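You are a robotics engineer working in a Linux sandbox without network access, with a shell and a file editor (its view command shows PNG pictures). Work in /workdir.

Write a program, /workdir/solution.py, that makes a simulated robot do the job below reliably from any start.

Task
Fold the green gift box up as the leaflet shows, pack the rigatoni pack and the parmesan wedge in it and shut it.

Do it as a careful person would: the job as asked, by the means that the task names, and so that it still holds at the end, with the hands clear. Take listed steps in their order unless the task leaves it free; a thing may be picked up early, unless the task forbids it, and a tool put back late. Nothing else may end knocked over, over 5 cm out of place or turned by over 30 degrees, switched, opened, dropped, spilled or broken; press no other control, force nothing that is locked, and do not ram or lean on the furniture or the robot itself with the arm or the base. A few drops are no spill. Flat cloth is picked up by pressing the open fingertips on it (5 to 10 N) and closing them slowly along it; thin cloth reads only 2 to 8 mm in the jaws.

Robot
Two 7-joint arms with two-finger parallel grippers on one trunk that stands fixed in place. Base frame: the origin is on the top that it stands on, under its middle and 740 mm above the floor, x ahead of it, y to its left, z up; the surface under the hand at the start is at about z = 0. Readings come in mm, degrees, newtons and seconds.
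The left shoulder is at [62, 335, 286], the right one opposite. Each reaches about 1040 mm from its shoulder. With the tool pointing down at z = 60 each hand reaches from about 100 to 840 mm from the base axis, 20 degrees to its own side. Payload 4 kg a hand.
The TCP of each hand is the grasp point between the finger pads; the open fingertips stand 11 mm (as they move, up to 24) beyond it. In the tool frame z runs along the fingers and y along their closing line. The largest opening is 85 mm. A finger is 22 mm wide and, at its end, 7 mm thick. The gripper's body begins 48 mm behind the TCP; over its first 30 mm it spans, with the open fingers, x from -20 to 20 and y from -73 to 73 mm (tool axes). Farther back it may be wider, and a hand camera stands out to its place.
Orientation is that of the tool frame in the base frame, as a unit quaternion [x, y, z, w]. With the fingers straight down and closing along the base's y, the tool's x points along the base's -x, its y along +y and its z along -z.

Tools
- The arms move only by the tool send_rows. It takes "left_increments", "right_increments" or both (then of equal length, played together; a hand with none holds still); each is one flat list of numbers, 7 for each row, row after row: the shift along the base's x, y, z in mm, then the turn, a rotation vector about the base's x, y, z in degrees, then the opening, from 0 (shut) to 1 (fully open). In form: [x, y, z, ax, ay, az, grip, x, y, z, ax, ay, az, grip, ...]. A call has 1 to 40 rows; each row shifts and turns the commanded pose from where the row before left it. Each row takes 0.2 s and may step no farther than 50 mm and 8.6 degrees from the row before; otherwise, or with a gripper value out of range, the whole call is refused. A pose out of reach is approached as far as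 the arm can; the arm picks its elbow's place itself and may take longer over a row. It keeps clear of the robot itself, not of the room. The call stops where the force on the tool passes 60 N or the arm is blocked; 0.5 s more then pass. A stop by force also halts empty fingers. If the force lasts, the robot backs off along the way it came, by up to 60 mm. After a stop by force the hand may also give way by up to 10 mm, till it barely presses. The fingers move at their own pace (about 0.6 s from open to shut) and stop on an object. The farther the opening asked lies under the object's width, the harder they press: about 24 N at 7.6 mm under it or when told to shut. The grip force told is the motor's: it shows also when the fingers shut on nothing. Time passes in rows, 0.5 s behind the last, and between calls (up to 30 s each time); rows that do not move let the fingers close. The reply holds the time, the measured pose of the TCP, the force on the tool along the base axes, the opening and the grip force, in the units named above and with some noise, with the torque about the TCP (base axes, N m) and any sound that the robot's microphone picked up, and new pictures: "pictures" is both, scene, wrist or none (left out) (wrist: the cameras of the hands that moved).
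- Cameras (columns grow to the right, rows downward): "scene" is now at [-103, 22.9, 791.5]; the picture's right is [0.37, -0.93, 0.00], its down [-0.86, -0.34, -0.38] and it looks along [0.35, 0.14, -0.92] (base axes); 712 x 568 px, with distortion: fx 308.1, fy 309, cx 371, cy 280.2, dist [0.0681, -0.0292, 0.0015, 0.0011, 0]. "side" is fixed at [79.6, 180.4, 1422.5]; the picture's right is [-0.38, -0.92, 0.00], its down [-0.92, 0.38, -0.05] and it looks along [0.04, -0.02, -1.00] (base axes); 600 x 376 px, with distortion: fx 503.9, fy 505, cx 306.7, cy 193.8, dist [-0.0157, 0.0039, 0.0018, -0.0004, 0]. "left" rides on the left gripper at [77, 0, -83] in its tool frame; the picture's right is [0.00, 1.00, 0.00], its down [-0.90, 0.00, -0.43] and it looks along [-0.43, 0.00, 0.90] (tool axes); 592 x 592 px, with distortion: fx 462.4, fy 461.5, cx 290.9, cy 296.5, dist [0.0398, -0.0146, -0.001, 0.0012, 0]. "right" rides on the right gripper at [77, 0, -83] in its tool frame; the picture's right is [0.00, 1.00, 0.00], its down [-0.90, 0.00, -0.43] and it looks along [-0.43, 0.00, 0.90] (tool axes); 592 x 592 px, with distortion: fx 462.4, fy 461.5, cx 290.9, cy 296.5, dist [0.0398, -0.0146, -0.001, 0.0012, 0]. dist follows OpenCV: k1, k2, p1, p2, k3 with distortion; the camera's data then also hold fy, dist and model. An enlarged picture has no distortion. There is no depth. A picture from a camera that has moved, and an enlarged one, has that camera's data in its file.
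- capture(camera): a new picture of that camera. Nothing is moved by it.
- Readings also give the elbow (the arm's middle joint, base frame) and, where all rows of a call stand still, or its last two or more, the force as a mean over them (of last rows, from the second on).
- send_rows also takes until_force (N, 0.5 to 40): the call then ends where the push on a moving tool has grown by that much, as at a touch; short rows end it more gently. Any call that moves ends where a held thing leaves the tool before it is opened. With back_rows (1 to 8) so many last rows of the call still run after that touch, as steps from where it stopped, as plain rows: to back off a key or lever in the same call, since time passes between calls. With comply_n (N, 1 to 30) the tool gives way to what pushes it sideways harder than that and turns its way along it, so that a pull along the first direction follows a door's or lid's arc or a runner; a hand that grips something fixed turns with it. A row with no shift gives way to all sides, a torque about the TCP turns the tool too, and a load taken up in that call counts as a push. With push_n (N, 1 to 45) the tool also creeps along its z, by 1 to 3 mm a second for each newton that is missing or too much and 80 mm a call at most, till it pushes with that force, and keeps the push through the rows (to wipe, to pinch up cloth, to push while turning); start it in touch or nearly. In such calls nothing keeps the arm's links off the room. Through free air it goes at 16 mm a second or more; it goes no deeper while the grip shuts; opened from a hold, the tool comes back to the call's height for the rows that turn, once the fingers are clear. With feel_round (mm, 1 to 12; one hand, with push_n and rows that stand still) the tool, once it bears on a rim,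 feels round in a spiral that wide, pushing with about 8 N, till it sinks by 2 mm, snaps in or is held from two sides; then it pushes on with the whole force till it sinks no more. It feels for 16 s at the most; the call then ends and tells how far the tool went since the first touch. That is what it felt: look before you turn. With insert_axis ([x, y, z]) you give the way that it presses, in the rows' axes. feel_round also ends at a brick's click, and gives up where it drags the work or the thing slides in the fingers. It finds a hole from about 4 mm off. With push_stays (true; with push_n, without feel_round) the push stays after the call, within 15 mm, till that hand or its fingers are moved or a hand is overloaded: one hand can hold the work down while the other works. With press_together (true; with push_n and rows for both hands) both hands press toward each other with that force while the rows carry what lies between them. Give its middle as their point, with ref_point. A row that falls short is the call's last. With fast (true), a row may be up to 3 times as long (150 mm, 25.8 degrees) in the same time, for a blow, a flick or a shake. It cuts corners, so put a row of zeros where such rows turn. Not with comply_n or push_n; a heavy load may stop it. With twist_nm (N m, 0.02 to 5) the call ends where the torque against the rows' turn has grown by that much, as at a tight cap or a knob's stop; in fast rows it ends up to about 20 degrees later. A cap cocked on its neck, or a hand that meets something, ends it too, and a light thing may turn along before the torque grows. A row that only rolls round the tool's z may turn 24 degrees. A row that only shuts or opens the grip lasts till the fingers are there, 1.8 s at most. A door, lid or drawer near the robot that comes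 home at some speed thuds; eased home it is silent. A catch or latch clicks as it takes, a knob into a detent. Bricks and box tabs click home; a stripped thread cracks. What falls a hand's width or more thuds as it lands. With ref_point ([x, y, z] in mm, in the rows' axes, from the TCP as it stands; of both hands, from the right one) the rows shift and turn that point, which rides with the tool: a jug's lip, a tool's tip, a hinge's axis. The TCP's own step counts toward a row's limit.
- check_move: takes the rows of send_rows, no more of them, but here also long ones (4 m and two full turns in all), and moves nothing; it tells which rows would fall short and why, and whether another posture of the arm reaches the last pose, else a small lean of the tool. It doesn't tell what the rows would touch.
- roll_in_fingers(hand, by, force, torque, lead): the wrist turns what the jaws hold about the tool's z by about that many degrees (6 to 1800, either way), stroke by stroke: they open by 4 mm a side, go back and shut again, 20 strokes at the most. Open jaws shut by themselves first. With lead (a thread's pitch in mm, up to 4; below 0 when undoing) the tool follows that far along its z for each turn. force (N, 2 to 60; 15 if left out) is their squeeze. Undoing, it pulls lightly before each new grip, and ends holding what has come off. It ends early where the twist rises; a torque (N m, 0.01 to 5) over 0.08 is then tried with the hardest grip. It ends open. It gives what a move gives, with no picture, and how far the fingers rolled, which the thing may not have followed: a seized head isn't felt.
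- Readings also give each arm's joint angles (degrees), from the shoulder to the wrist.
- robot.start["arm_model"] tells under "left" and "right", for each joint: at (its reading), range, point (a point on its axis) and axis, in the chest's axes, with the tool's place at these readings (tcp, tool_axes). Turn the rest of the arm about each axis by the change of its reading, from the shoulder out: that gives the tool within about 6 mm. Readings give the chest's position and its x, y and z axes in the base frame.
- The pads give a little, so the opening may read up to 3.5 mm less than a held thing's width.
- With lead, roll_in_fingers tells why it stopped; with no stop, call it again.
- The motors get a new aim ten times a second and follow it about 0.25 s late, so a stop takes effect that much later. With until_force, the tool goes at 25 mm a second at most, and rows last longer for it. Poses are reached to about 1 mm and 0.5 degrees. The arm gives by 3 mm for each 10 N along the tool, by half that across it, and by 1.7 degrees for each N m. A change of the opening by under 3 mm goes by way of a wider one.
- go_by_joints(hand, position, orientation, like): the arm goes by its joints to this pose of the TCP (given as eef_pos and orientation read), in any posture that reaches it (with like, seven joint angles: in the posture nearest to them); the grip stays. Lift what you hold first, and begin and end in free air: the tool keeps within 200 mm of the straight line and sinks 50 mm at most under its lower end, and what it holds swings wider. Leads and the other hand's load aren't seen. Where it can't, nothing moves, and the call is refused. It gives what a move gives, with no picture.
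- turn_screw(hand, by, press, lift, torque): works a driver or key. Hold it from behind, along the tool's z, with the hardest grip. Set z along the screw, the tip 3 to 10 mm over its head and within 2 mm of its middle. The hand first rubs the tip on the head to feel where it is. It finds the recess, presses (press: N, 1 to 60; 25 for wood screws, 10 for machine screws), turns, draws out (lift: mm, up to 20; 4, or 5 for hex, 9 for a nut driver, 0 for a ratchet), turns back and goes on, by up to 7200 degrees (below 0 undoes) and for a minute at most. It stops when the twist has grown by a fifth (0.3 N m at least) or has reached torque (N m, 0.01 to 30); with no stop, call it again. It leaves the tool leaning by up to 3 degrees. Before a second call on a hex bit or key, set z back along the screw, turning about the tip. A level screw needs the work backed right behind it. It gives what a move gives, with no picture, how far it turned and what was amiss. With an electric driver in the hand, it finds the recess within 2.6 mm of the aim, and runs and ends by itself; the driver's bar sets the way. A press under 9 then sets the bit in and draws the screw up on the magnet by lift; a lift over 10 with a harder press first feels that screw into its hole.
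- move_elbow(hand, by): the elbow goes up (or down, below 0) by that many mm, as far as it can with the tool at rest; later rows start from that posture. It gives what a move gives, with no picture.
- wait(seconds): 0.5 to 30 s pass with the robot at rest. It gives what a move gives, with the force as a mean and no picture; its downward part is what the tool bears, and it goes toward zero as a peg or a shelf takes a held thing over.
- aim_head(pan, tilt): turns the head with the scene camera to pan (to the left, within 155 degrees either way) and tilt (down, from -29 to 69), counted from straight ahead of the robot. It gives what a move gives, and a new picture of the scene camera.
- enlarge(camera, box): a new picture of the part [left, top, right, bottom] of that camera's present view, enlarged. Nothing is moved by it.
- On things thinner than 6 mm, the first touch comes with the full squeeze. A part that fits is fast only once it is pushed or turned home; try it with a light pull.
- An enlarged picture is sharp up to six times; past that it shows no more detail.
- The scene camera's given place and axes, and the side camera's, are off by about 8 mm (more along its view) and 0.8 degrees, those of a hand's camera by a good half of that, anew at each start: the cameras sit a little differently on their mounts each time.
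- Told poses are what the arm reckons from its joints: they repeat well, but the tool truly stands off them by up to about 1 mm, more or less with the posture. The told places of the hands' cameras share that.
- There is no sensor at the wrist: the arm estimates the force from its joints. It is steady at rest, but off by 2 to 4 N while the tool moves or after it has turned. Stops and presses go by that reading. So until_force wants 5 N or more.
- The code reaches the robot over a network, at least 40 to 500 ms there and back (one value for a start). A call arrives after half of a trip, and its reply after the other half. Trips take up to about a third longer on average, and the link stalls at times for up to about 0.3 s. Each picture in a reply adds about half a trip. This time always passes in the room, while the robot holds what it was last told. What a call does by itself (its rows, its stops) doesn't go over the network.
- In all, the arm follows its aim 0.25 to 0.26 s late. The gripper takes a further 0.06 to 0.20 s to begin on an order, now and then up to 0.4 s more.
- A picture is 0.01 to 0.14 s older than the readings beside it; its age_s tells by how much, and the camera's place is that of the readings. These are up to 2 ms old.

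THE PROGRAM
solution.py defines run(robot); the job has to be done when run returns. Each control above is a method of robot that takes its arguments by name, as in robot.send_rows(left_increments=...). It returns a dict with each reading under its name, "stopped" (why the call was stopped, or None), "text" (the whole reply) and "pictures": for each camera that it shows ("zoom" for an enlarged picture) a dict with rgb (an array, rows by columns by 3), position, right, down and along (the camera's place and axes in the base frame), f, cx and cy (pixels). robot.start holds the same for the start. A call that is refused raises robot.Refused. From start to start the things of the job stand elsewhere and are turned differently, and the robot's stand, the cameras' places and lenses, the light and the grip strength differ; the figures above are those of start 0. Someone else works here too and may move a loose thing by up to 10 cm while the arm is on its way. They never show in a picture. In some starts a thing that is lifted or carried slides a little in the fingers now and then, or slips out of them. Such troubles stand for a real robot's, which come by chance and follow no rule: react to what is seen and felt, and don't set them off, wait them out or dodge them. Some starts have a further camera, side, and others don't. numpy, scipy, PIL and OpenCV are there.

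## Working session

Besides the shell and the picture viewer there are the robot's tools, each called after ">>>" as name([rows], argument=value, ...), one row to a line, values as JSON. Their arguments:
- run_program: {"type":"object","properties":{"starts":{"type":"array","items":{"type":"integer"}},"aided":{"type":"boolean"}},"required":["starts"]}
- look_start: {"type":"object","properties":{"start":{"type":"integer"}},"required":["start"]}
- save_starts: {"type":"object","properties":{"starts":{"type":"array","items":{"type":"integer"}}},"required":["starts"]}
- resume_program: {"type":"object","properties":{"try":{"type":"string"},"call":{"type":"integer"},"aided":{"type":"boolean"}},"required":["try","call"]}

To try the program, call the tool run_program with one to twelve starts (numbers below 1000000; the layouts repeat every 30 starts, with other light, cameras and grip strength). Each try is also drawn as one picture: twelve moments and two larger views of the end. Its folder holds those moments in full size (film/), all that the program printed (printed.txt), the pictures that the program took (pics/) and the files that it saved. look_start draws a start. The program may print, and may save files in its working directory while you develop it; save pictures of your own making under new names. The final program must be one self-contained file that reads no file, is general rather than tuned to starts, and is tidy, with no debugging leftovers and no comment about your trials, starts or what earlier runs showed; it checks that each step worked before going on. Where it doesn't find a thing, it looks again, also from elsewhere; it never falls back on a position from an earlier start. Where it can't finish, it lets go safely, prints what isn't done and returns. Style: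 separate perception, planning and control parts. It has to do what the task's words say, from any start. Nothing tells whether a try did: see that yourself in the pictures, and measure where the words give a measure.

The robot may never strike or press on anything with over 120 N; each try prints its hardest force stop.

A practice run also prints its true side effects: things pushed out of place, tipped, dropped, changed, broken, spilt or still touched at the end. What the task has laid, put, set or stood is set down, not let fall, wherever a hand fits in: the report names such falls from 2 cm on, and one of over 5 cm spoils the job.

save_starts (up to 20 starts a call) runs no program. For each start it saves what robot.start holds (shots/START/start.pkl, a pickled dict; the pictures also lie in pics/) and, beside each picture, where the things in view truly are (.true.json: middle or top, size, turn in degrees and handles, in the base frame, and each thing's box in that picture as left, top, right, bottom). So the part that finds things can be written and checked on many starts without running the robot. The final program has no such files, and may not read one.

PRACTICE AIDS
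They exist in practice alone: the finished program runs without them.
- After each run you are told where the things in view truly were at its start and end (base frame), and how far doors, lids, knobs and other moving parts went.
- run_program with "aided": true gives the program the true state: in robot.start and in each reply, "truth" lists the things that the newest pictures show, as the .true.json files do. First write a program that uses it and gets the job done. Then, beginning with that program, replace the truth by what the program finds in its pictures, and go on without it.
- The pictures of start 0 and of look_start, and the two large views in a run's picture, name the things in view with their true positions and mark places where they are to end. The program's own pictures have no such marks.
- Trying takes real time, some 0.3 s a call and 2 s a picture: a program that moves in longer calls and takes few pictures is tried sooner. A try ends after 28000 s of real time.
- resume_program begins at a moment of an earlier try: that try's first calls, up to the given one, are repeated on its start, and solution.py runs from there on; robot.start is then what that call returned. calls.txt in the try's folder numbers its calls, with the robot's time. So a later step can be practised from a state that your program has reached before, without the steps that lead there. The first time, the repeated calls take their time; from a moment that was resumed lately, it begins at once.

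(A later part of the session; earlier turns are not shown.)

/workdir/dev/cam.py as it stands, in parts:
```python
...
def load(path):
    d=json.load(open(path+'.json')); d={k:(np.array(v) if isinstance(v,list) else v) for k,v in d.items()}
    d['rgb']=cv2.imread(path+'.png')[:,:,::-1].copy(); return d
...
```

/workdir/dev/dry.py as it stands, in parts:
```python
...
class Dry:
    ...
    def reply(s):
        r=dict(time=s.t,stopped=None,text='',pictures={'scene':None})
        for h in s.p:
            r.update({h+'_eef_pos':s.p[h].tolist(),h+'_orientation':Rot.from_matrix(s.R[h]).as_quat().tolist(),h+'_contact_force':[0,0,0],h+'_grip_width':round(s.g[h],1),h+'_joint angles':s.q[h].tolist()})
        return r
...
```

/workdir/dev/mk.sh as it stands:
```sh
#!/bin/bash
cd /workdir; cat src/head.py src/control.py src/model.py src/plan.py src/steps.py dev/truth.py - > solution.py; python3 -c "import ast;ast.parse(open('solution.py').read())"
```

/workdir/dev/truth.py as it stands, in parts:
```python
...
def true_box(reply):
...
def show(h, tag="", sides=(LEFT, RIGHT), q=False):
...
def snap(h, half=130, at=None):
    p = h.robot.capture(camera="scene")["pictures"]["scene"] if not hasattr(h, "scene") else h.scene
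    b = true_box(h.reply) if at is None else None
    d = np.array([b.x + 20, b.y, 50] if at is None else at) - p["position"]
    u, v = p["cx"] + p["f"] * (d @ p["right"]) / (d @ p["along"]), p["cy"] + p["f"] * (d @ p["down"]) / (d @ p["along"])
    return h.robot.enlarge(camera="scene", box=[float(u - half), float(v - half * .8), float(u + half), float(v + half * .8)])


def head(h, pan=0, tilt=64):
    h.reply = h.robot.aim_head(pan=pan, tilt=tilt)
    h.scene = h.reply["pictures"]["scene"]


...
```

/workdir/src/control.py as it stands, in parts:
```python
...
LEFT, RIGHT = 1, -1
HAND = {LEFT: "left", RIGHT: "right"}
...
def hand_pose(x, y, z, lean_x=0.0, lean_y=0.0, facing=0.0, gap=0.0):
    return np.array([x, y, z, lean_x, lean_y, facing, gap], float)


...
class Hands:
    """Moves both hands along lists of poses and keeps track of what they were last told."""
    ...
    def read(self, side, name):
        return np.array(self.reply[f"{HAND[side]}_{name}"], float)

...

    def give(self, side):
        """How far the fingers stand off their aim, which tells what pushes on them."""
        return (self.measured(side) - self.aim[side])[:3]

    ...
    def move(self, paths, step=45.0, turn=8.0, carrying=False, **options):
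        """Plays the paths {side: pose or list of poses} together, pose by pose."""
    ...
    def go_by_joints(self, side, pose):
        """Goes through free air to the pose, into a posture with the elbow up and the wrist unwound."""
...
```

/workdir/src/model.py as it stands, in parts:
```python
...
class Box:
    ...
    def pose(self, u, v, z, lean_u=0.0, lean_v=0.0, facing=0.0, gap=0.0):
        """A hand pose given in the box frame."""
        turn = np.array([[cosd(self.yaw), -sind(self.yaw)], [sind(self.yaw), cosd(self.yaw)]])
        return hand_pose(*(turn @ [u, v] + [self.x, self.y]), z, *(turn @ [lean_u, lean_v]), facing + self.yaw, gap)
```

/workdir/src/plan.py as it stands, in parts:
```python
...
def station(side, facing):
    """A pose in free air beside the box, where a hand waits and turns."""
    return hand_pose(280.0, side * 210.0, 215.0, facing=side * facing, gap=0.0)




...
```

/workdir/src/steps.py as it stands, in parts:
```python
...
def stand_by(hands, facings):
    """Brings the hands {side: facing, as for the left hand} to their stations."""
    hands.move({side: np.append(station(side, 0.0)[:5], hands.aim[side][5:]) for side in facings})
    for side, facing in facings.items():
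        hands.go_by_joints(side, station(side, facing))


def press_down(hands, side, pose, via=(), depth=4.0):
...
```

View /tmp/m.png

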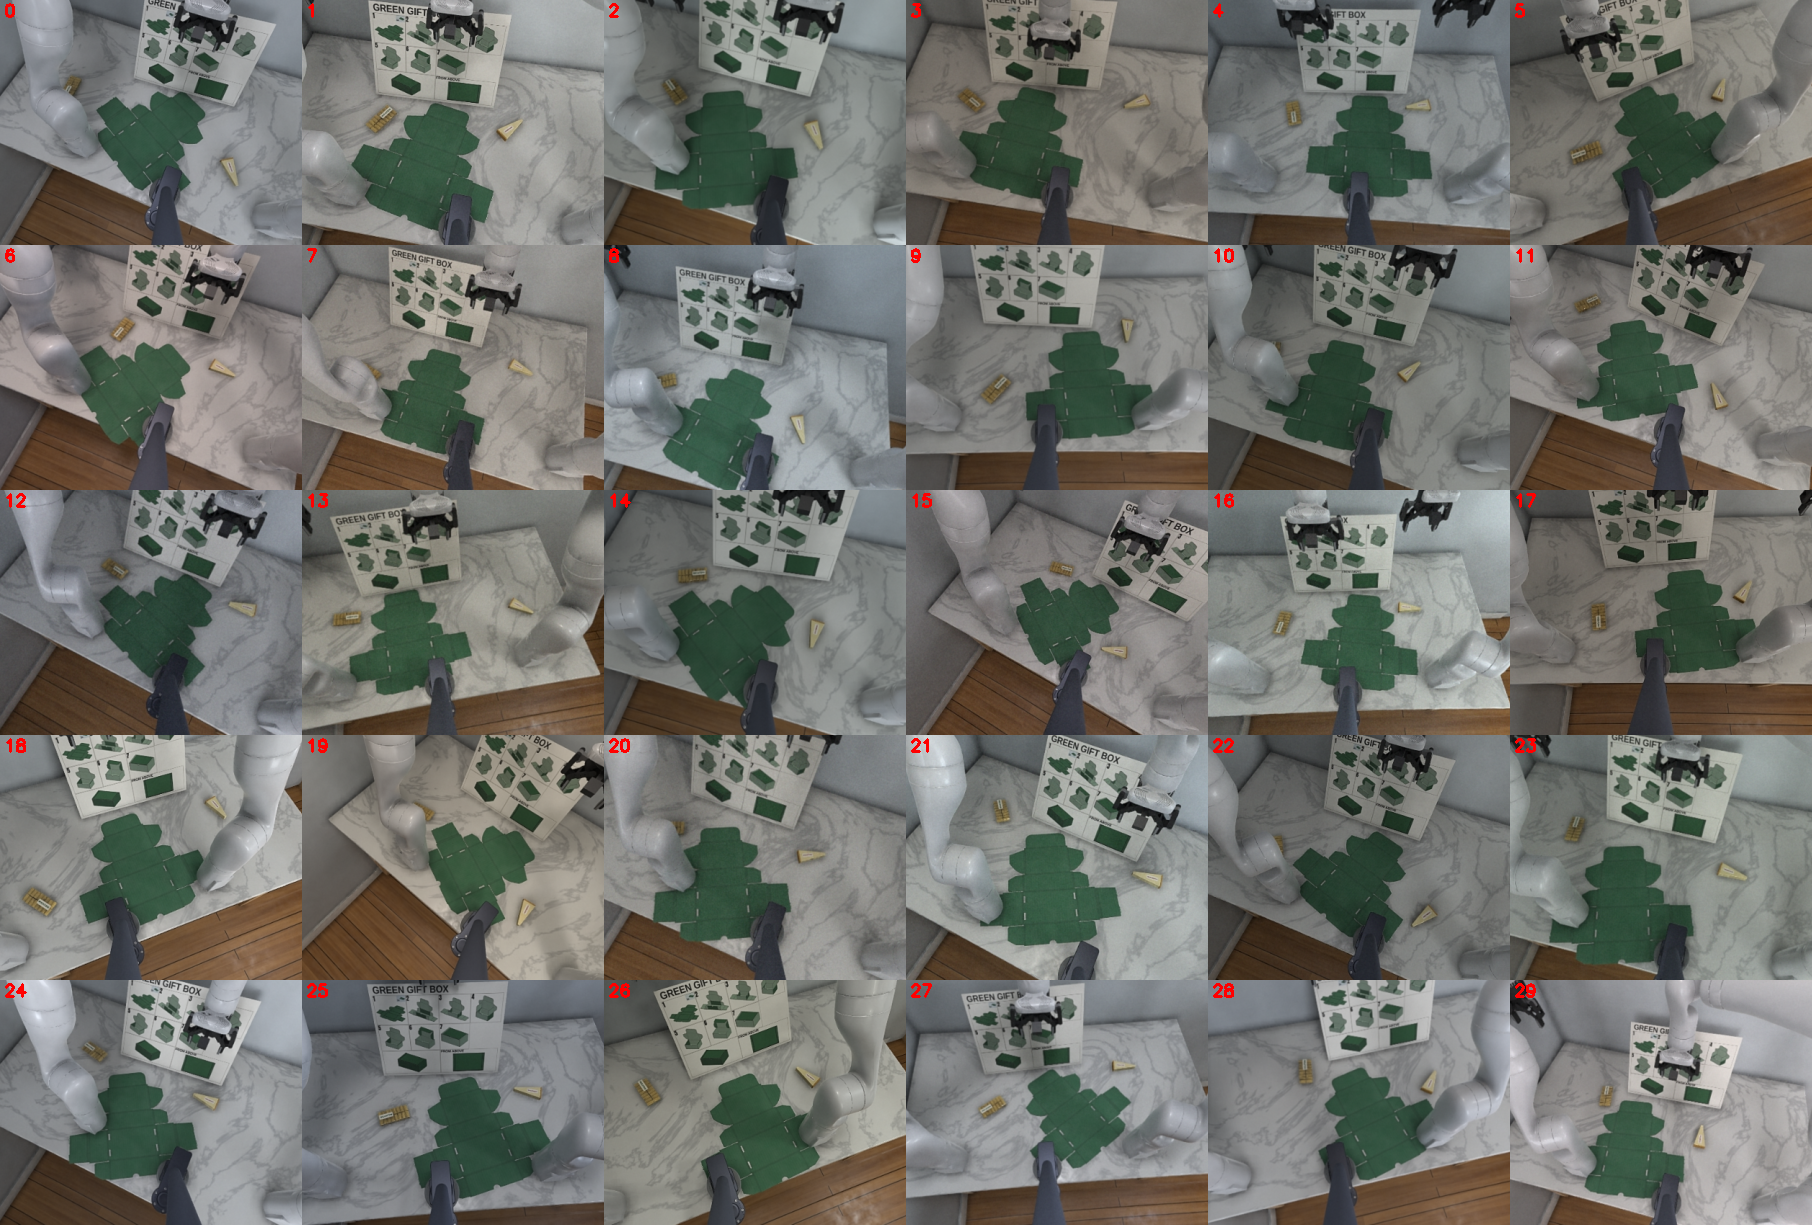

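```bash
cd /workdir; cat > dev/layouts.py <<'E'
import json,glob,numpy as np
def layout(n):
    T={}
    for f in sorted(glob.glob(f'/workdir/shots/{n}/pics/*.true.json')):
        for t in json.load(open(f))['things']: T[t['name']]=t
    w=lambda a:(a+180)%360-180
    g=lambda k,o=0:(T[k]['centre'][0],T[k]['centre'][1],w(T[k]['yaw']+o)) if k in T else (np.nan,)*3
    return dict(box=g('green gift box',90),rig=g('rigatoni pack'),parm=g('parmesan wedge'),leaf=g('leaflet',90))
if __name__=='__main__':
    for n in range(30):
        L=layout(n); b=L['box']; r=L['rig']; p=L['parm']; l=L['leaf']
        T=(b[0]+277.6*np.cos(np.radians(b[2])),b[1]+277.6*np.sin(np.radians(b[2])))
        print(n,'box %d %d %d'%b,'T %d %d'%T,'| rig %.0f %.0f %.0f'%r,'d%.0f'%np.hypot(r[0]-62,r[1]-335),'| parm %.0f %.0f %.0f'%p,'d%.0f'%np.hypot(p[0]-62,p[1]+335),'| leaf %.0f %.0f %.0f'%(l[0]-96.5,l[1],l[2]))
E
python3 dev/layouts.py
python3 - <<'E'
import cv2,numpy as np,pickle
ims=[]
for n in range(30):
    p=pickle.load(open(f'/workdir/shots/{n}/start.pkl','rb'))['pictures']['scene']
    X,Y=np.meshgrid(np.arange(750,-200,-5.),np.arange(750,-750,-5.),indexing='ij')
    P=np.stack([X,Y,0*X],-1).reshape(-1,3)-p['position']; C=P@np.array([p['right'],p['down'],p['along']]).T
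    uv=cv2.projectPoints(C,np.zeros(3),np.zeros(3),np.array([[p['f'],0,p['cx']],[0,p['fy'],p['cy']],[0,0,1]]),np.array(p['dist'],float))[0].reshape(*X.shape,2).astype(np.float32)
    im=cv2.remap(p['rgb'][...,::-1],uv[...,0],uv[...,1],cv2.INTER_LINEAR)
    for s in (1,-1): cv2.rectangle(im,(int((750-s*345-27)/5),int((750-385)/5)),(int((750-s*345+27)/5),int((750-275)/5)),(0,0,255),1)
    cv2.putText(im,str(n),(4,16),0,0.55,(0,0,255),2); ims.append(im)
cv2.imwrite('/tmp/m.png',np.vstack([np.hstack(ims[r*6:r*6+6]) for r in range(5)]))
E
```

```text
0 box 137 143 -29 T 379 8 | rig 251 497 -178 d249 | parm 159 -188 -145 d176 | leaf 404 77 3
1 box 120 131 -10 T 393 82 | rig 305 305 -30 d245 | parm 346 -131 -43 d350 | leaf 410 148 2
2 box 78 164 22 T 335 267 | rig 286 429 54 d243 | parm 264 -80 -147 d325 | leaf 404 176 0
3 box 109 151 -5 T 385 126 | rig 300 367 -123 d240 | parm 379 -241 117 d331 | leaf 406 109 3
4 box 136 -31 0 T 413 -31 | rig 317 268 -164 d264 | parm 370 -218 100 d329 | leaf 424 35 2
5 box 108 -162 14 T 377 -94 | rig 198 126 94 d249 | parm 285 -415 -40 d237 | leaf 406 -150 7
6 box 67 163 -32 T 302 15 | rig 323 267 166 d270 | parm 299 -153 -101 d299 | leaf 416 99 3
7 box 80 157 -1 T 357 152 | rig 180 429 73 d151 | parm 362 -162 -107 d346 | leaf 422 221 -1
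8 box 38 162 -11 T 310 109 | rig 193 416 119 d154 | parm 143 -113 -157 d236 | leaf 370 205 2
9 box 107 -149 4 T 383 -129 | rig 154 175 -40 d185 | parm 382 -307 172 d321 | leaf 412 30 -3
10 box 47 159 5 T 323 183 | rig 186 439 18 d162 | parm 281 -80 -31 d336 | leaf 376 143 2
11 box 126 158 28 T 371 288 | rig 398 475 -42 d364 | parm 177 -127 35 d238 | leaf 408 92 -8
12 box 128 131 -18 T 392 45 | rig 298 370 -100 d239 | parm 367 -130 98 d367 | leaf 408 181 1
13 box 123 89 3 T 400 103 | rig 312 318 -93 d251 | parm 240 -366 -131 d181 | leaf 408 54 2
14 box 102 167 -36 T 326 3 | rig 324 333 -68 d262 | parm 221 -122 177 d266 | leaf 410 81 7
15 box 145 161 -35 T 372 1 | rig 391 250 -79 d340 | parm 159 -95 110 d259 | leaf 414 -94 -2
16 box 136 -46 -7 T 411 -79 | rig 283 262 167 d233 | parm 338 -267 -98 d284 | leaf 434 18 1
17 box 103 -149 6 T 379 -119 | rig 184 210 -173 d175 | parm 286 -342 -35 d224 | leaf 410 0 5
18 box 110 -117 2 T 387 -107 | rig 177 226 -142 d158 | parm 292 -472 -169 d268 | leaf 422 -194 -2
19 box 141 154 -25 T 392 36 | rig 230 464 98 d212 | parm 148 -103 -172 d247 | leaf 434 205 1
20 box 35 166 27 T 282 292 | rig 206 456 115 d188 | parm 304 -52 -62 d372 | leaf 376 250 1
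21 box 152 156 31 T 389 298 | rig 409 495 40 d382 | parm 381 -88 97 d403 | leaf 430 166 -1
22 box 135 137 -18 T 399 51 | rig 195 451 -147 d176 | parm 144 -143 147 d209 | leaf 436 152 0
23 box 62 170 16 T 328 246 | rig 354 444 5 d312 | parm 312 -145 -100 d314 | leaf 424 135 -1
24 box 48 167 32 T 283 314 | rig 318 478 77 d293 | parm 306 -4 88 d411 | leaf 372 176 5
25 box 118 -140 14 T 387 -72 | rig 265 148 104 d276 | parm 322 -323 74 d260 | leaf 418 -27 -2
26 box 65 -173 4 T 341 -153 | rig 395 155 17 d379 | parm 262 -402 26 d211 | leaf 408 -201 5
27 box 152 -148 34 T 382 7 | rig 256 202 121 d235 | parm 401 -357 -98 d340 | leaf 420 34 3
28 box 91 -164 14 T 360 -96 | rig 400 57 -6 d438 | parm 254 -401 -39 d203 | leaf 434 -246 1
29 box 100 176 8 T 374 214 | rig 367 356 12 d306 | parm 275 -83 1 d330 | leaf 420 63 2
```

View /tmp/m.png

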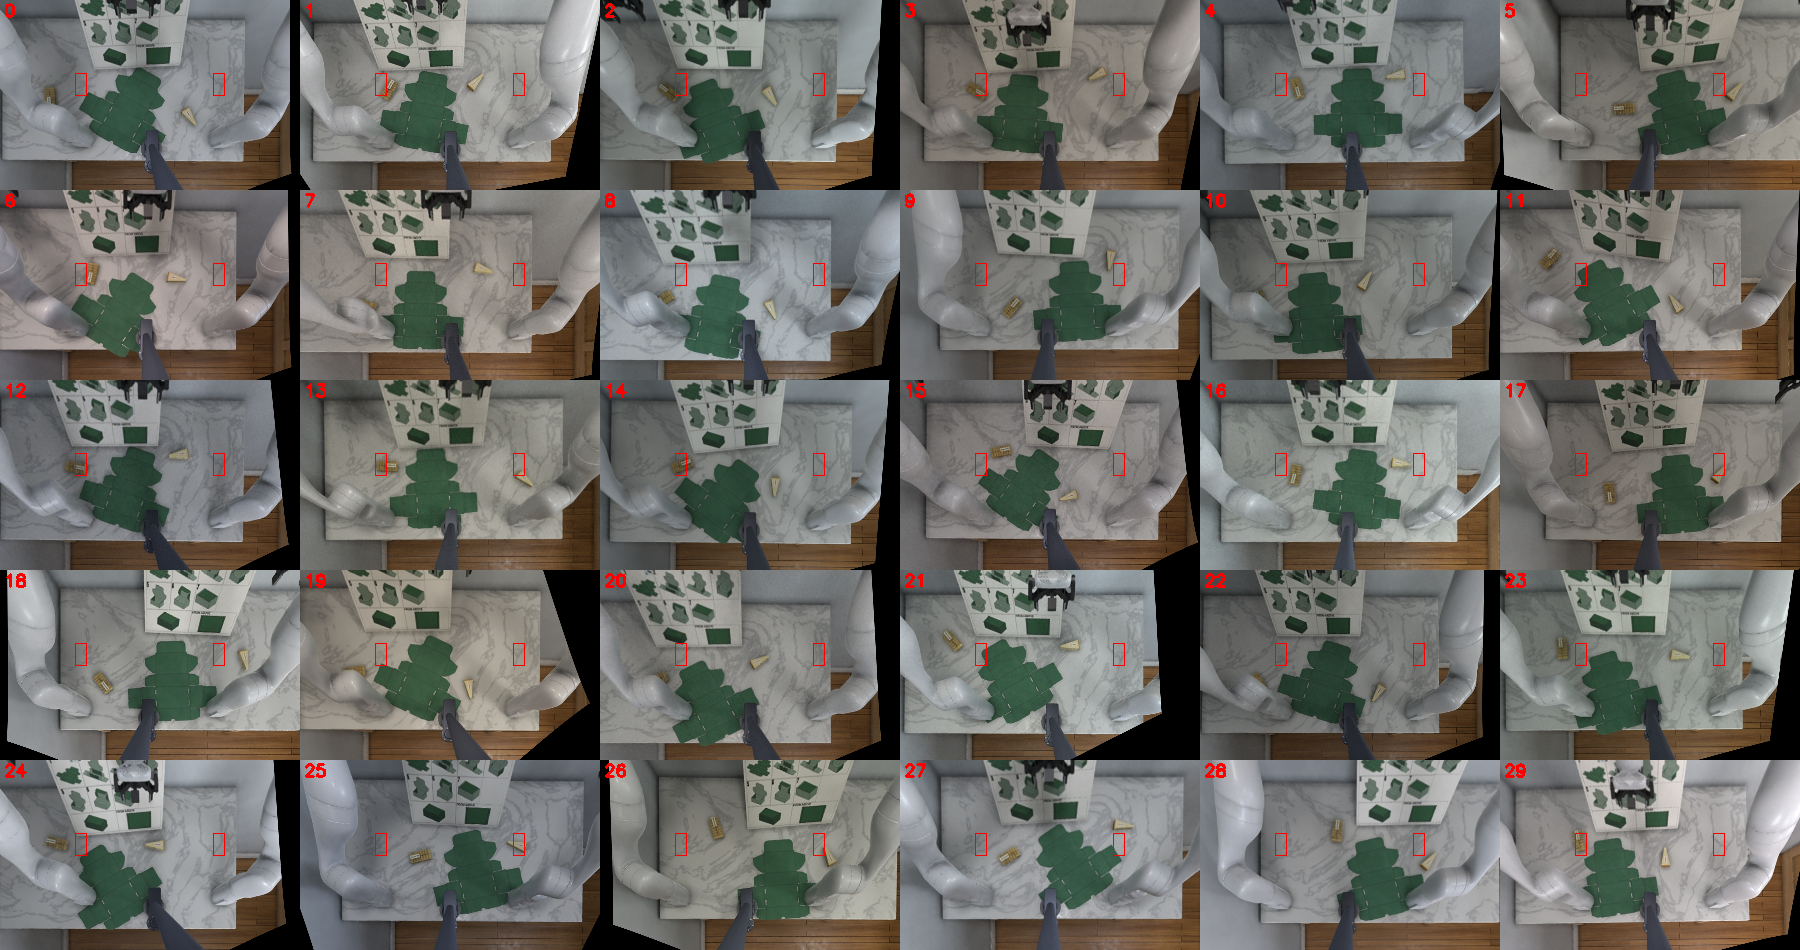

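```bash
cd /workdir
python3 - <<'E'
s=open('/workdir/src/steps.py').read()
s=s.replace('''    for side, facing in facings.items():
        hands.go_by_joints(side, station(side, facing))
''','''    for side, facing in facings.items():
        if abs(hands.aim[side][5] - side * facing) > 1.0 or hands.elbow_astray(side):
            hands.go_by_joints(side, station(side, facing))
''')
open('/workdir/src/steps.py','w').write(s)
s=open('/workdir/src/control.py').read()
s=s.replace('''    def give(self, side):''','''    def elbow_astray(self, side):
        return np.abs(self.read(side, "joint angles")[[2, 4]]).max() > 20.0

    def give(self, side):''')
open('/workdir/src/control.py','w').write(s)
E
dev/mk.sh <<'E'
def run(robot):
    import pickle
    h = Hands(robot)
    out = []
    b = true_box(robot.start)
    stand_by(h, {LEFT: 0.0, RIGHT: 0.0}); show(h, 'st', q=True)
    head(h, 0, 66); out.append(('scene', h.scene))
    c = b.pose(80, 0, 0)
    z = snap(h, 125, at=c[:3]); out.append(('scene', z['pictures']['zoom']))
    for x, f in ((c[0] + 110, 0), (c[0] + 20, 80)):
        h.move({s: hand_pose(max(x, 200), c[1] + s * 130, 215, facing=s * f, gap=85) for s in HAND}, pictures='wrist'); show(h, 'view', q=True)
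        out += [(n, h.reply['pictures'][n]) for n in HAND.values()]
    pickle.dump((out, (b.x, b.y, b.yaw)), open('survey.pkl', 'wb'))
    print({k: v for k, v in z['pictures']['zoom'].items() if k != 'rgb'}, {k: v for k, v in h.scene.items() if k != 'rgb'})
E
```

```text
(no output)
```

>>> run_program(starts=[0,7,18,24], aided=true)

```text
start 0: the program ran to its end; ended at 34 s after 7 calls; force stops 0; side effects: none; picture: runs/048_start0/film.png
truly, at the start (base frame, mm): green gift box middle [137.0, 143.0, 2.0], turned -119.0 degrees; rigatoni pack middle [251.0, 497.0, 10.0], turned -178.0 degrees; green gift box inside top [140.0, 141.0, 3.0], turned -119.0 degrees; parmesan wedge middle [159.0, -188.0, 9.0], turned -145.0 degrees; leaflet middle [501.0, 77.0, 133.0], turned -87.0 degrees; green gift box tuck flap middle [356.0, 24.0, 2.0], turned to -0.0 degrees (shut 90.0, open 0.0); green gift box lid middle [285.0, 62.0, 2.0], turned to -0.0 degrees (shut 90.0, open 0.0); green gift box left lid wing middle [333.0, 150.0, 2.0], turned to 0.0 degrees (shut 90.0, open 0.0); green gift box right lid wing middle [237.0, -26.0, 2.0], turned to 0.0 degrees (shut 90.0, open 0.0); green gift box back wall middle [212.0, 102.0, 2.0], turned to -0.0 degrees (shut 90.0, open 0.0); green gift box left back ear middle [262.0, 198.0, 2.0], turned to 0.0 degrees (shut 90.0, open 0.0); green gift box right back ear middle [158.0, 8.0, 2.0], turned to 0.0 degrees (shut 90.0, open 0.0); green gift box left outer wall middle [194.0, 249.0, 2.0], turned to -0.0 degrees (shut 90.0, open 0.0); green gift box left inner wall middle [227.0, 309.0, 2.0], turned to 0.0 degrees (shut 90.0, open 0.0); green gift box left wall top middle [211.0, 279.0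, 2.0], turned to 0.0 degrees (shut 90.0, open 0.0); green gift box right outer wall middle [79.0, 38.0, 2.0], turned to -0.0 degrees (shut 90.0, open 0.0)
truly, at the end (base frame, mm): green gift box middle [137.0, 143.0, 2.0], turned -119.0 degrees; rigatoni pack middle [251.0, 497.0, 10.0], turned -178.0 degrees; green gift box inside top [140.0, 141.0, 3.0], turned -119.0 degrees; parmesan wedge middle [159.0, -188.0, 9.0], turned -145.0 degrees; green gift box right lid wing middle [237.0, -26.0, 2.0], turned to 0.0 degrees (shut 90.0, open 0.0); green gift box left outer wall middle [194.0, 249.0, 2.0], turned to -0.0 degrees (shut 90.0, open 0.0); green gift box left wall top middle [211.0, 279.0, 2.0], turned to 0.0 degrees (shut 90.0, open 0.0); green gift box left back ear middle [262.0, 198.0, 2.0], turned to 0.0 degrees (shut 90.0, open 0.0); green gift box left inner wall middle [227.0, 309.0, 2.0], turned to 0.0 degrees (shut 90.0, open 0.0); green gift box right back ear middle [158.0, 8.0, 2.0], turned to 0.0 degrees (shut 90.0, open 0.0); green gift box lid middle [285.0, 62.0, 2.0], turned to -0.0 degrees (shut 90.0, open 0.0); green gift box left front ear middle [115.0, 279.0, 2.0], turned to -0.0 degrees (shut 90.0, open 0.0); green gift box back wall middle [212.0, 102.0, 2.0], turned to -0.0 degrees (shut 90.0, open 0.0); green gift box left lid wing middle [333.0, 150.0, 2.0], turned to 0.0 degrees (shut 90.0, open 0.0); green gift box tuck flap middle [356.0, 24.0, 2.0], turned to -0.0 degrees (shut 90.0, open 0.0); green gift box right outer wall middle [79.0, 38.0, 2.0], turned to -0.0 degrees (shut 90.0, open 0.0)
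truly, parts that move: green gift box tuck flap turns from 90 (shut) to 0 (open) degrees: -0 at the start, -0 to -0 on the way, -0 at the end; green gift box lid turns from 90 (shut) to 0 (open) degrees: -0 at the start, -0 to -0 on the way, -0 at the end; green gift box left lid wing turns from 90 (shut) to 0 (open) degrees: 0 at the start, 0 to 0 on the way, 0 at the end; green gift box right lid wing turns from 90 (shut) to 0 (open) degrees: 0 at the start, 0 to 0 on the way, 0 at the end; green gift box back wall turns from 90 (shut) to 0 (open) degrees: -0 at the start, -0 to -0 on the way, -0 at the end; green gift box left back ear turns from 90 (shut) to 0 (open) degrees: 0 at the start, 0 to 0 on the way, 0 at the end; green gift box right back ear turns from 90 (shut) to 0 (open) degrees: 0 at the start, 0 to 0 on the way, 0 at the end; green gift box left outer wall turns from 90 (shut) to 0 (open) degrees: -0 at the start, -0 to -0 on the way, -0 at the end
st t=24 |l e=[ 0.3  0.4 -0.5] F=[ 2 -2 -1] w=85.2 q=[ 40  -2  12 125   0  57 -29] |r e=[ 0.2 -0.3  0.2] F=[-1  2  0] w=85.2 q=[ 28  -2   0 125   0  57 -28] | 136.6,143.2,-28.7,t0 
view t=30 |l e=[-0.5  0.2 -0.1] F=[0 0 0] w=85.2 q=[ 36   1  16 122   0  57 -19] |r e=[-0.3 -0.4  1.1] F=[-2  3 -1] w=85.2 q=[ 42  18  -9 102   3  61 -53] | 136.5,143.3,-28.7,t0 
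view t=34 |l e=[-0.1  0.1 -0.5] F=[ 2 -1  0] w=85.2 q=[  33  -10    3  132    1   58 -110] |r e=[-0.2  0.2  0.2] F=[0 1 0] w=85.2 q=[  61   11    0  111    0   58 -141] | 136.5,143.3,-28.7,t0 
{'position': array([-96.4,  -0. , 793.1]), 'right': array([-0., -1.,  0.]), 'down': array([-0.9,  0. , -0.4]), 'along': array([ 0.4, -0. , -0.9]), 'f': 888.2, 'cx': 463.3, 'cy': 240.1, 'age_s': 0.038} {'position': array([-96.4,  -0. , 793.1]), 'right': array([-0., -1.,  0.]), 'down': array([-0.9,  0. , -0.4]), 'along': array([ 0.4, -0. , -0.9]), 'f': 308.1, 'cx': 371.0, 'cy': 280.2, 'fy': 309.0, 'dist': array([ 0.1, -0. ,  0. ,  0. ,  0. ]), 'model': 'radial', 'age_s': 0.031}

start 7: the program ran to its end; ended at 29 s after 7 calls; force stops 0; side effects: none; picture: runs/048_start7/film.png
truly, at the start (base frame, mm): green gift box middle [80.0, 157.0, 2.0], turned -91.0 degrees; rigatoni pack middle [180.0, 429.0, 10.0], turned 73.0 degrees; green gift box inside top [84.0, 157.0, 3.0], turned -91.0 degrees; parmesan wedge middle [362.0, -162.0, 9.0], turned -107.0 degrees; leaflet middle [519.0, 221.0, 133.0], turned -91.0 degrees; green gift box right lid wing middle [248.0, 55.0, 2.0], turned to 0.0 degrees (shut 90.0, open 0.0); green gift box tuck flap middle [330.0, 154.0, 2.0], turned to -0.0 degrees (shut 90.0, open 0.0); green gift box lid middle [250.0, 155.0, 2.0], turned to -0.0 degrees (shut 90.0, open 0.0); green gift box right back ear middle [163.0, 47.0, 2.0], turned to 0.0 degrees (shut 90.0, open 0.0); green gift box back wall middle [166.0, 156.0, 2.0], turned to -0.0 degrees (shut 90.0, open 0.0); green gift box left lid wing middle [252.0, 255.0, 2.0], turned to 0.0 degrees (shut 90.0, open 0.0); green gift box right outer wall middle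 [78.0, 37.0, 2.0], turned to -0.0 degrees (shut 90.0, open 0.0); green gift box right wall top middle [78.0, 3.0, 2.0], turned to 0.0 degrees (shut 90.0, open 0.0); green gift box left inner wall middle [83.0, 347.0, 2.0], turned to 0.0 degrees (shut 90.0, open 0.0); green gift box right inner wall middle [77.0, -32.0, 2.0], turned to 0.0 degrees (shut 90.0, open 0.0); green gift box left back ear middle [166.0, 265.0, 2.0], turned to 0.0 degrees (shut 90.0, open 0.0)
truly, at the end (base frame, mm): green gift box middle [80.0, 157.0, 2.0], turned -91.0 degrees; rigatoni pack middle [180.0, 429.0, 10.0], turned 73.0 degrees; green gift box inside top [84.0, 157.0, 3.0], turned -91.0 degrees; parmesan wedge middle [362.0, -162.0, 9.0], turned -107.0 degrees; green gift box left back ear middle [166.0, 265.0, 2.0], turned to 0.0 degrees (shut 90.0, open 0.0); green gift box right back ear middle [163.0, 47.0, 2.0], turned to 0.0 degrees (shut 90.0, open 0.0); green gift box right lid wing middle [248.0, 55.0, 2.0], turned to 0.0 degrees (shut 90.0, open 0.0); green gift box left lid wing middle [252.0, 255.0, 2.0], turned to 0.0 degrees (shut 90.0, open 0.0); green gift box left outer wall middle [82.0, 277.0, 2.0], turned to -0.0 degrees (shut 90.0, open 0.0); green gift box left wall top middle [83.0, 312.0, 2.0], turned to 0.0 degrees (shut 90.0, open 0.0); green gift box right outer wall middle [78.0, 37.0, 2.0], turned to -0.0 degrees (shut 90.0, open 0.0); green gift box right wall top middle [78.0, 3.0, 2.0], turned to 0.0 degrees (shut 90.0, open 0.0); green gift box left inner wall middle [83.0, 347.0, 2.0], turned to 0.0 degrees (shut 90.0, open 0.0); green gift box back wall middle [166.0, 156.0, 2.0], turned to -0.0 degrees (shut 90.0, open 0.0); green gift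 box right inner wall middle [77.0, -32.0, 2.0], turned to 0.0 degrees (shut 90.0, open 0.0); green gift box lid middle [250.0, 155.0, 2.0], turned to -0.0 degrees (shut 90.0, open 0.0)
truly, parts that move: green gift box right lid wing turns from 90 (shut) to 0 (open) degrees: 0 at the start, 0 to 0 on the way, 0 at the end; green gift box tuck flap turns from 90 (shut) to 0 (open) degrees: -0 at the start, -0 to -0 on the way, -0 at the end; green gift box lid turns from 90 (shut) to 0 (open) degrees: -0 at the start, -0 to -0 on the way, -0 at the end; green gift box right back ear turns from 90 (shut) to 0 (open) degrees: 0 at the start, 0 to 0 on the way, 0 at the end; green gift box back wall turns from 90 (shut) to 0 (open) degrees: -0 at the start, -0 to -0 on the way, -0 at the end; green gift box left lid wing turns from 90 (shut) to 0 (open) degrees: 0 at the start, 0 to 0 on the way, 0 at the end; green gift box right outer wall turns from 90 (shut) to 0 (open) degrees: -0 at the start, -0 to -0 on the way, -0 at the end; green gift box right wall top turns from 90 (shut) to 0 (open) degrees: 0 at the start, 0 to 0 on the way, 0 at the end
st t=22 |l e=[-0.3 -0.3 -0.2] F=[-1  2  2] w=85.1 q=[ 15  -1 -13 125   0  57 -28] |r e=[-0.2 -0.2 -0.3] F=[2 0 1] w=85.1 q=[ 29  -2   1 125   0  57 -28] | 80.2,157.6,-0.9,t0 
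view t=26 |l e=[ 0.4 -0.  -0.4] F=[0 1 2] w=85.1 q=[  8  -7  -3 129   0  57 -11] |r e=[ 0.1 -1.   1.4] F=[0 0 2] w=85.1 q=[ 50  19 -12  99   4  62 -64] | 80.2,157.5,-0.9,t0 
view t=29 |l e=[ 0.1 -0.1 -0.2] F=[3 2 2] w=85.1 q=[ -7 -18 -16 136  -6  62 -86] |r e=[0.5 0.4 0.5] F=[ 1 -1  1] w=85.1 q=[  69   15    1  105    0   60 -148] | 80.2,157.5,-0.9,t0 
{'position': array([-96.4,   0. , 793.1]), 'right': array([-0., -1.,  0.]), 'down': array([-0.9,  0. , -0.4]), 'along': array([ 0.4,  0. , -0.9]), 'f': 872.6, 'cx': 515.9, 'cy': 196.1, 'age_s': 0.035} {'position': array([-96.4,   0. , 793.1]), 'right': array([ 0., -1.,  0.]), 'down': array([-0.9,  0. , -0.4]), 'along': array([ 0.4,  0. , -0.9]), 'f': 301.8, 'cx': 371.0, 'cy': 280.2, 'fy': 302.6, 'dist': array([ 0.1, -0. ,  0. ,  0. ,  0. ]), 'model': 'radial', 'age_s': 0.015}

start 18: the program ran to its end; ended at 33 s after 7 calls; force stops 0; side effects: none; picture: runs/048_start18/film.png
truly, at the start (base frame, mm): green gift box middle [110.0, -117.0, 2.0], turned -88.0 degrees; rigatoni pack middle [177.0, 226.0, 10.0], turned -142.0 degrees; green gift box inside top [114.0, -117.0, 3.0], turned -88.0 degrees; parmesan wedge middle [292.0, -472.0, 9.0], turned -169.0 degrees; leaflet middle [519.0, -194.0, 133.0], turned -92.0 degrees; green gift box tuck flap middle [359.0, -109.0, 2.0], turned to -0.0 degrees (shut 90.0, open 0.0); green gift box lid middle [279.0, -112.0, 2.0], turned to -0.0 degrees (shut 90.0, open 0.0); green gift box left lid wing middle [276.0, -11.0, 2.0], turned to 0.0 degrees (shut 90.0, open 0.0); green gift box right lid wing middle [283.0, -212.0, 2.0], turned to 0.0 degrees (shut 90.0, open 0.0); green gift box back wall middle [196.0, -114.0, 2.0], turned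 to -0.0 degrees (shut 90.0, open 0.0); green gift box left back ear middle [190.0, -6.0, 2.0], turned to 0.0 degrees (shut 90.0, open 0.0); green gift box right back ear middle [198.0, -223.0, 2.0], turned to 0.0 degrees (shut 90.0, open 0.0); green gift box right inner wall middle [116.0, -306.0, 2.0], turned to 0.0 degrees (shut 90.0, open 0.0)
truly, at the end (base frame, mm): green gift box middle [110.0, -117.0, 2.0], turned -88.0 degrees; rigatoni pack middle [177.0, 226.0, 10.0], turned -142.0 degrees; green gift box inside top [114.0, -117.0, 3.0], turned -88.0 degrees; parmesan wedge middle [292.0, -472.0, 9.0], turned -169.0 degrees; green gift box right back ear middle [198.0, -223.0, 2.0], turned to 0.0 degrees (shut 90.0, open 0.0); green gift box left back ear middle [190.0, -6.0, 2.0], turned to 0.0 degrees (shut 90.0, open 0.0); green gift box left lid wing middle [276.0, -11.0, 2.0], turned to 0.0 degrees (shut 90.0, open 0.0); green gift box right lid wing middle [283.0, -212.0, 2.0], turned to 0.0 degrees (shut 90.0, open 0.0); green gift box right outer wall middle [114.0, -237.0, 2.0], turned to -0.0 degrees (shut 90.0, open 0.0); green gift box right wall top middle [115.0, -272.0, 2.0], turned to 0.0 degrees (shut 90.0, open 0.0); green gift box left outer wall middle [106.0, 3.0, 2.0], turned to -0.0 degrees (shut 90.0, open 0.0); green gift box left wall top middle [105.0, 38.0, 2.0], turned to 0.0 degrees (shut 90.0, open 0.0); green gift box right inner wall middle [116.0, -306.0, 2.0], turned to 0.0 degrees (shut 90.0, open 0.0); green gift box left inner wall middle [104.0, 72.0, 2.0], turned to 0.0 degrees (shut 90.0, open 0.0); green gift box back wall middle [196.0, -114.0, 2.0], turned to -0.0 degrees (shut 90.0, open 0.0); green gift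 box lid middle [279.0, -112.0, 2.0], turned to -0.0 degrees (shut 90.0, open 0.0)
truly, parts that move: green gift box tuck flap turns from 90 (shut) to 0 (open) degrees: -0 at the start, -0 to -0 on the way, -0 at the end; green gift box lid turns from 90 (shut) to 0 (open) degrees: -0 at the start, -0 to -0 on the way, -0 at the end; green gift box left lid wing turns from 90 (shut) to 0 (open) degrees: 0 at the start, 0 to 0 on the way, 0 at the end; green gift box right lid wing turns from 90 (shut) to 0 (open) degrees: 0 at the start, 0 to 0 on the way, 0 at the end; green gift box back wall turns from 90 (shut) to 0 (open) degrees: -0 at the start, -0 to -0 on the way, -0 at the end; green gift box left back ear turns from 90 (shut) to 0 (open) degrees: 0 at the start, 0 to 0 on the way, 0 at the end; green gift box right back ear turns from 90 (shut) to 0 (open) degrees: 0 at the start, 0 to 0 on the way, 0 at the end; green gift box right inner wall turns from 90 (shut) to 0 (open) degrees: 0 at the start, 0 to 0 on the way, 0 at the end
st t=23 |l e=[ 0.3  0.2 -0.1] F=[ 1  0 -2] w=85.1 q=[ 32  -2   4 125   0  57 -28] |r e=[-0.2  0.5  0. ] F=[-1  2  0] w=85.1 q=[ 30  -2   2 125   0  57 -28] | 109.9,-116.9,1.9,t0 
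view t=28 |l e=[-0.2  0.4  0. ] F=[ 2 -1 -1] w=85.1 q=[ 45  17 -10 102   3  61 -56] |r e=[ 0.4 -0.   0.2] F=[-2  1  2] w=85.1 q=[ 26  -1   7 124   0  57 -20] | 109.9,-116.9,1.9,t0 
view t=32 |l e=[-0.1 -0.1  0.1] F=[ 2  0 -2] w=85.1 q=[  64   11   -1  110    0   58 -145] |r e=[ 0.7 -0.  -0.2] F=[1 0 2] w=85.1 q=[  20  -13   -8  134   -2   59 -106] | 110.0,-117.0,1.9,t0 
{'position': array([-96.3,  -0.1, 793.2]), 'right': array([-0., -1.,  0.]), 'down': array([-0.9,  0. , -0.4]), 'along': array([ 0.4, -0. , -0.9]), 'f': 969.5, 'cx': 228.4, 'cy': 217.0, 'age_s': 0.026} {'position': array([-96.3,  -0.1, 793.2]), 'right': array([-0., -1.,  0.]), 'down': array([-0.9,  0. , -0.4]), 'along': array([ 0.4, -0. , -0.9]), 'f': 336.1, 'cx': 371.0, 'cy': 280.2, 'fy': 337.0, 'dist': array([ 0.1, -0. ,  0. ,  0. ,  0. ]), 'model': 'radial', 'age_s': 0.033}

start 24: the program ran to its end; ended at 30 s after 7 calls; force stops 0; side effects: none; picture: runs/048_start24/film.png
truly, at the start (base frame, mm): green gift box middle [48.0, 167.0, 2.0], turned -58.0 degrees; rigatoni pack middle [318.0, 478.0, 10.0], turned 77.0 degrees; green gift box inside top [51.0, 169.0, 3.0], turned -58.0 degrees; parmesan wedge middle [306.0, -4.0, 9.0], turned 88.0 degrees; leaflet middle [468.0, 176.0, 133.0], turned -85.0 degrees; green gift box right lid wing middle [245.0, 171.0, 2.0], turned to 0.0 degrees (shut 90.0, open 0.0); green gift box right back ear middle [177.0, 119.0, 2.0], turned to 0.0 degrees (shut 90.0, open 0.0); green gift box right inner wall middle [148.0, 6.0, 2.0], turned to 0.0 degrees (shut 90.0, open 0.0); green gift box right wall top middle [130.0, 35.0, 2.0], turned to 0.0 degrees (shut 90.0, open 0.0); green gift box tuck flap middle [260.0, 298.0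, 2.0], turned to -0.0 degrees (shut 90.0, open 0.0); green gift box lid middle [192.0, 256.0, 2.0], turned to -0.0 degrees (shut 90.0, open 0.0); green gift box right outer wall middle [111.0, 65.0, 2.0], turned to -0.0 degrees (shut 90.0, open 0.0); green gift box back wall middle [120.0, 212.0, 2.0], turned to -0.0 degrees (shut 90.0, open 0.0); green gift box right front ear middle [34.0, 30.0, 2.0], turned to -0.0 degrees (shut 90.0, open 0.0); green gift box left lid wing middle [139.0, 341.0, 2.0], turned to 0.0 degrees (shut 90.0, open 0.0); green gift box left back ear middle [62.0, 303.0, 2.0], turned to 0.0 degrees (shut 90.0, open 0.0)
truly, at the end (base frame, mm): green gift box middle [48.0, 167.0, 2.0], turned -58.0 degrees; rigatoni pack middle [318.0, 478.0, 10.0], turned 77.0 degrees; green gift box inside top [51.0, 169.0, 3.0], turned -58.0 degrees; parmesan wedge middle [306.0, -4.0, 9.0], turned 88.0 degrees; green gift box right back ear middle [177.0, 119.0, 2.0], turned to 0.0 degrees (shut 90.0, open 0.0); green gift box left lid wing middle [139.0, 341.0, 2.0], turned to 0.0 degrees (shut 90.0, open 0.0); green gift box tuck flap middle [260.0, 298.0, 2.0], turned to -0.0 degrees (shut 90.0, open 0.0); green gift box lid middle [192.0, 256.0, 2.0], turned to -0.0 degrees (shut 90.0, open 0.0); green gift box right wall top middle [130.0, 35.0, 2.0], turned to 0.0 degrees (shut 90.0, open 0.0); green gift box right inner wall middle [148.0, 6.0, 2.0], turned to 0.0 degrees (shut 90.0, open 0.0); green gift box right outer wall middle [111.0, 65.0, 2.0], turned to -0.0 degrees (shut 90.0, open 0.0); green gift box right lid wing middle [245.0, 171.0, 2.0], turned to 0.0 degrees (shut 90.0, open 0.0); green gift box left back ear middle [62.0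, 303.0, 2.0], turned to 0.0 degrees (shut 90.0, open 0.0); green gift box back wall middle [120.0, 212.0, 2.0], turned to -0.0 degrees (shut 90.0, open 0.0); green gift box right front ear middle [34.0, 30.0, 2.0], turned to -0.0 degrees (shut 90.0, open 0.0); leaflet middle [468.0, 176.0, 133.0], turned -85.0 degrees
truly, parts that move: green gift box right lid wing turns from 90 (shut) to 0 (open) degrees: 0 at the start, 0 to 0 on the way, 0 at the end; green gift box right back ear turns from 90 (shut) to 0 (open) degrees: 0 at the start, 0 to 0 on the way, 0 at the end; green gift box right inner wall turns from 90 (shut) to 0 (open) degrees: 0 at the start, 0 to 0 on the way, 0 at the end; green gift box right wall top turns from 90 (shut) to 0 (open) degrees: 0 at the start, 0 to 0 on the way, 0 at the end; green gift box tuck flap turns from 90 (shut) to 0 (open) degrees: -0 at the start, -0 to -0 on the way, -0 at the end; green gift box lid turns from 90 (shut) to 0 (open) degrees: -0 at the start, -0 to -0 on the way, -0 at the end; green gift box right outer wall turns from 90 (shut) to 0 (open) degrees: -0 at the start, -0 to -0 on the way, -0 at the end; green gift box back wall turns from 90 (shut) to 0 (open) degrees: -0 at the start, -0 to -0 on the way, -0 at the end
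st t=23 |l e=[ 0.4 -0.  -0.1] F=[-4  5  0] w=85.3 q=[ 41  -2  13 125   0  57 -29] |r e=[ 0.2 -0.2 -0.5] F=[-2 -1  0] w=85.3 q=[ 24  -2  -4 125   0  57 -28] | 47.8,166.4,31.9,t0 
view t=27 |l e=[0.3 0.2 0.1] F=[-2  2  0] w=85.3 q=[ 31 -17  25 135   8  61 -11] |r e=[ 0.3  0.4 -0.2] F=[-1 -1 -1] w=85.3 q=[ 57  24 -15  94   7  64 -74] | 47.8,166.6,31.8,t0 
view t=30 |l e=[ 0.   0.1 -0.4] F=[0 2 1] w=85.3 q=[  8 -20   8 138   3  62 -82] |r e=[ 0.3  0.6 -0.1] F=[-1  0  0] w=85.3 q=[  73   21    2   96   -1   63 -150] | 47.8,166.6,31.8,t0 
{'position': array([-96.4,   0. , 793.1]), 'right': array([ 0., -1.,  0.]), 'down': array([-0.9, -0. , -0.4]), 'along': array([ 0.4,  0. , -0.9]), 'f': 920.9, 'cx': 586.7, 'cy': 144.1, 'age_s': 0.021} {'position': array([-96.4,   0. , 793.1]), 'right': array([ 0., -1.,  0.]), 'down': array([-0.9, -0. , -0.4]), 'along': array([ 0.4,  0. , -0.9]), 'f': 317.6, 'cx': 371.0, 'cy': 280.2, 'fy': 318.5, 'dist': array([ 0.1, -0. ,  0. ,  0. ,  0. ]), 'model': 'radial', 'age_s': 0.048}
```

```bash
cd /workdir; ls -d runs/04[89]* runs/05*; ls runs/048*; ls -la --time-style=full-iso runs/04[89]*/printed.txt runs/05*/printed.txt | cut -c30-
```

```text
runs/048_start0
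runs/048_start18
runs/048_start24
runs/048_start7
runs/048_start0:
calls.txt
film
film.png
pics
printed.txt
solution.py
survey.pkl

runs/048_start18:
calls.txt
film
film.png
pics
printed.txt
solution.py
survey.pkl

runs/048_start24:
calls.txt
film
film.png
pics
printed.txt
solution.py
survey.pkl

runs/048_start7:
calls.txt
film
film.png
pics
printed.txt
solution.py
survey.pkl
 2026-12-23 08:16:52.732414046 +0000 runs/048_start0/printed.txt
 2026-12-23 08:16:50.188414046 +0000 runs/048_start18/printed.txt
 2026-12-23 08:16:49.516414046 +0000 runs/048_start24/printed.txt
 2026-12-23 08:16:48.356414046 +0000 runs/048_start7/printed.txtls: cannot access 'runs/05*': No such file or directory
ls: cannot access 'runs/05*/printed.txt': No such file or directory
```

```bash
cd /workdir; python3 - <<'E'
import pickle,cv2,numpy as np
rows=[]
for n in (7,24):
    out,b=pickle.load(open(f'runs/048_start{n}/survey.pkl','rb'))
    rows.append(np.hstack([cv2.resize(p['rgb'][...,::-1],None,fx=300/p['rgb'].shape[0],fy=300/p['rgb'].shape[0],interpolation=cv2.INTER_AREA)[:300] for _,p in out]))
cv2.imwrite('/tmp/m.png',np.vstack(rows))
E
```

```text
(no output)
```

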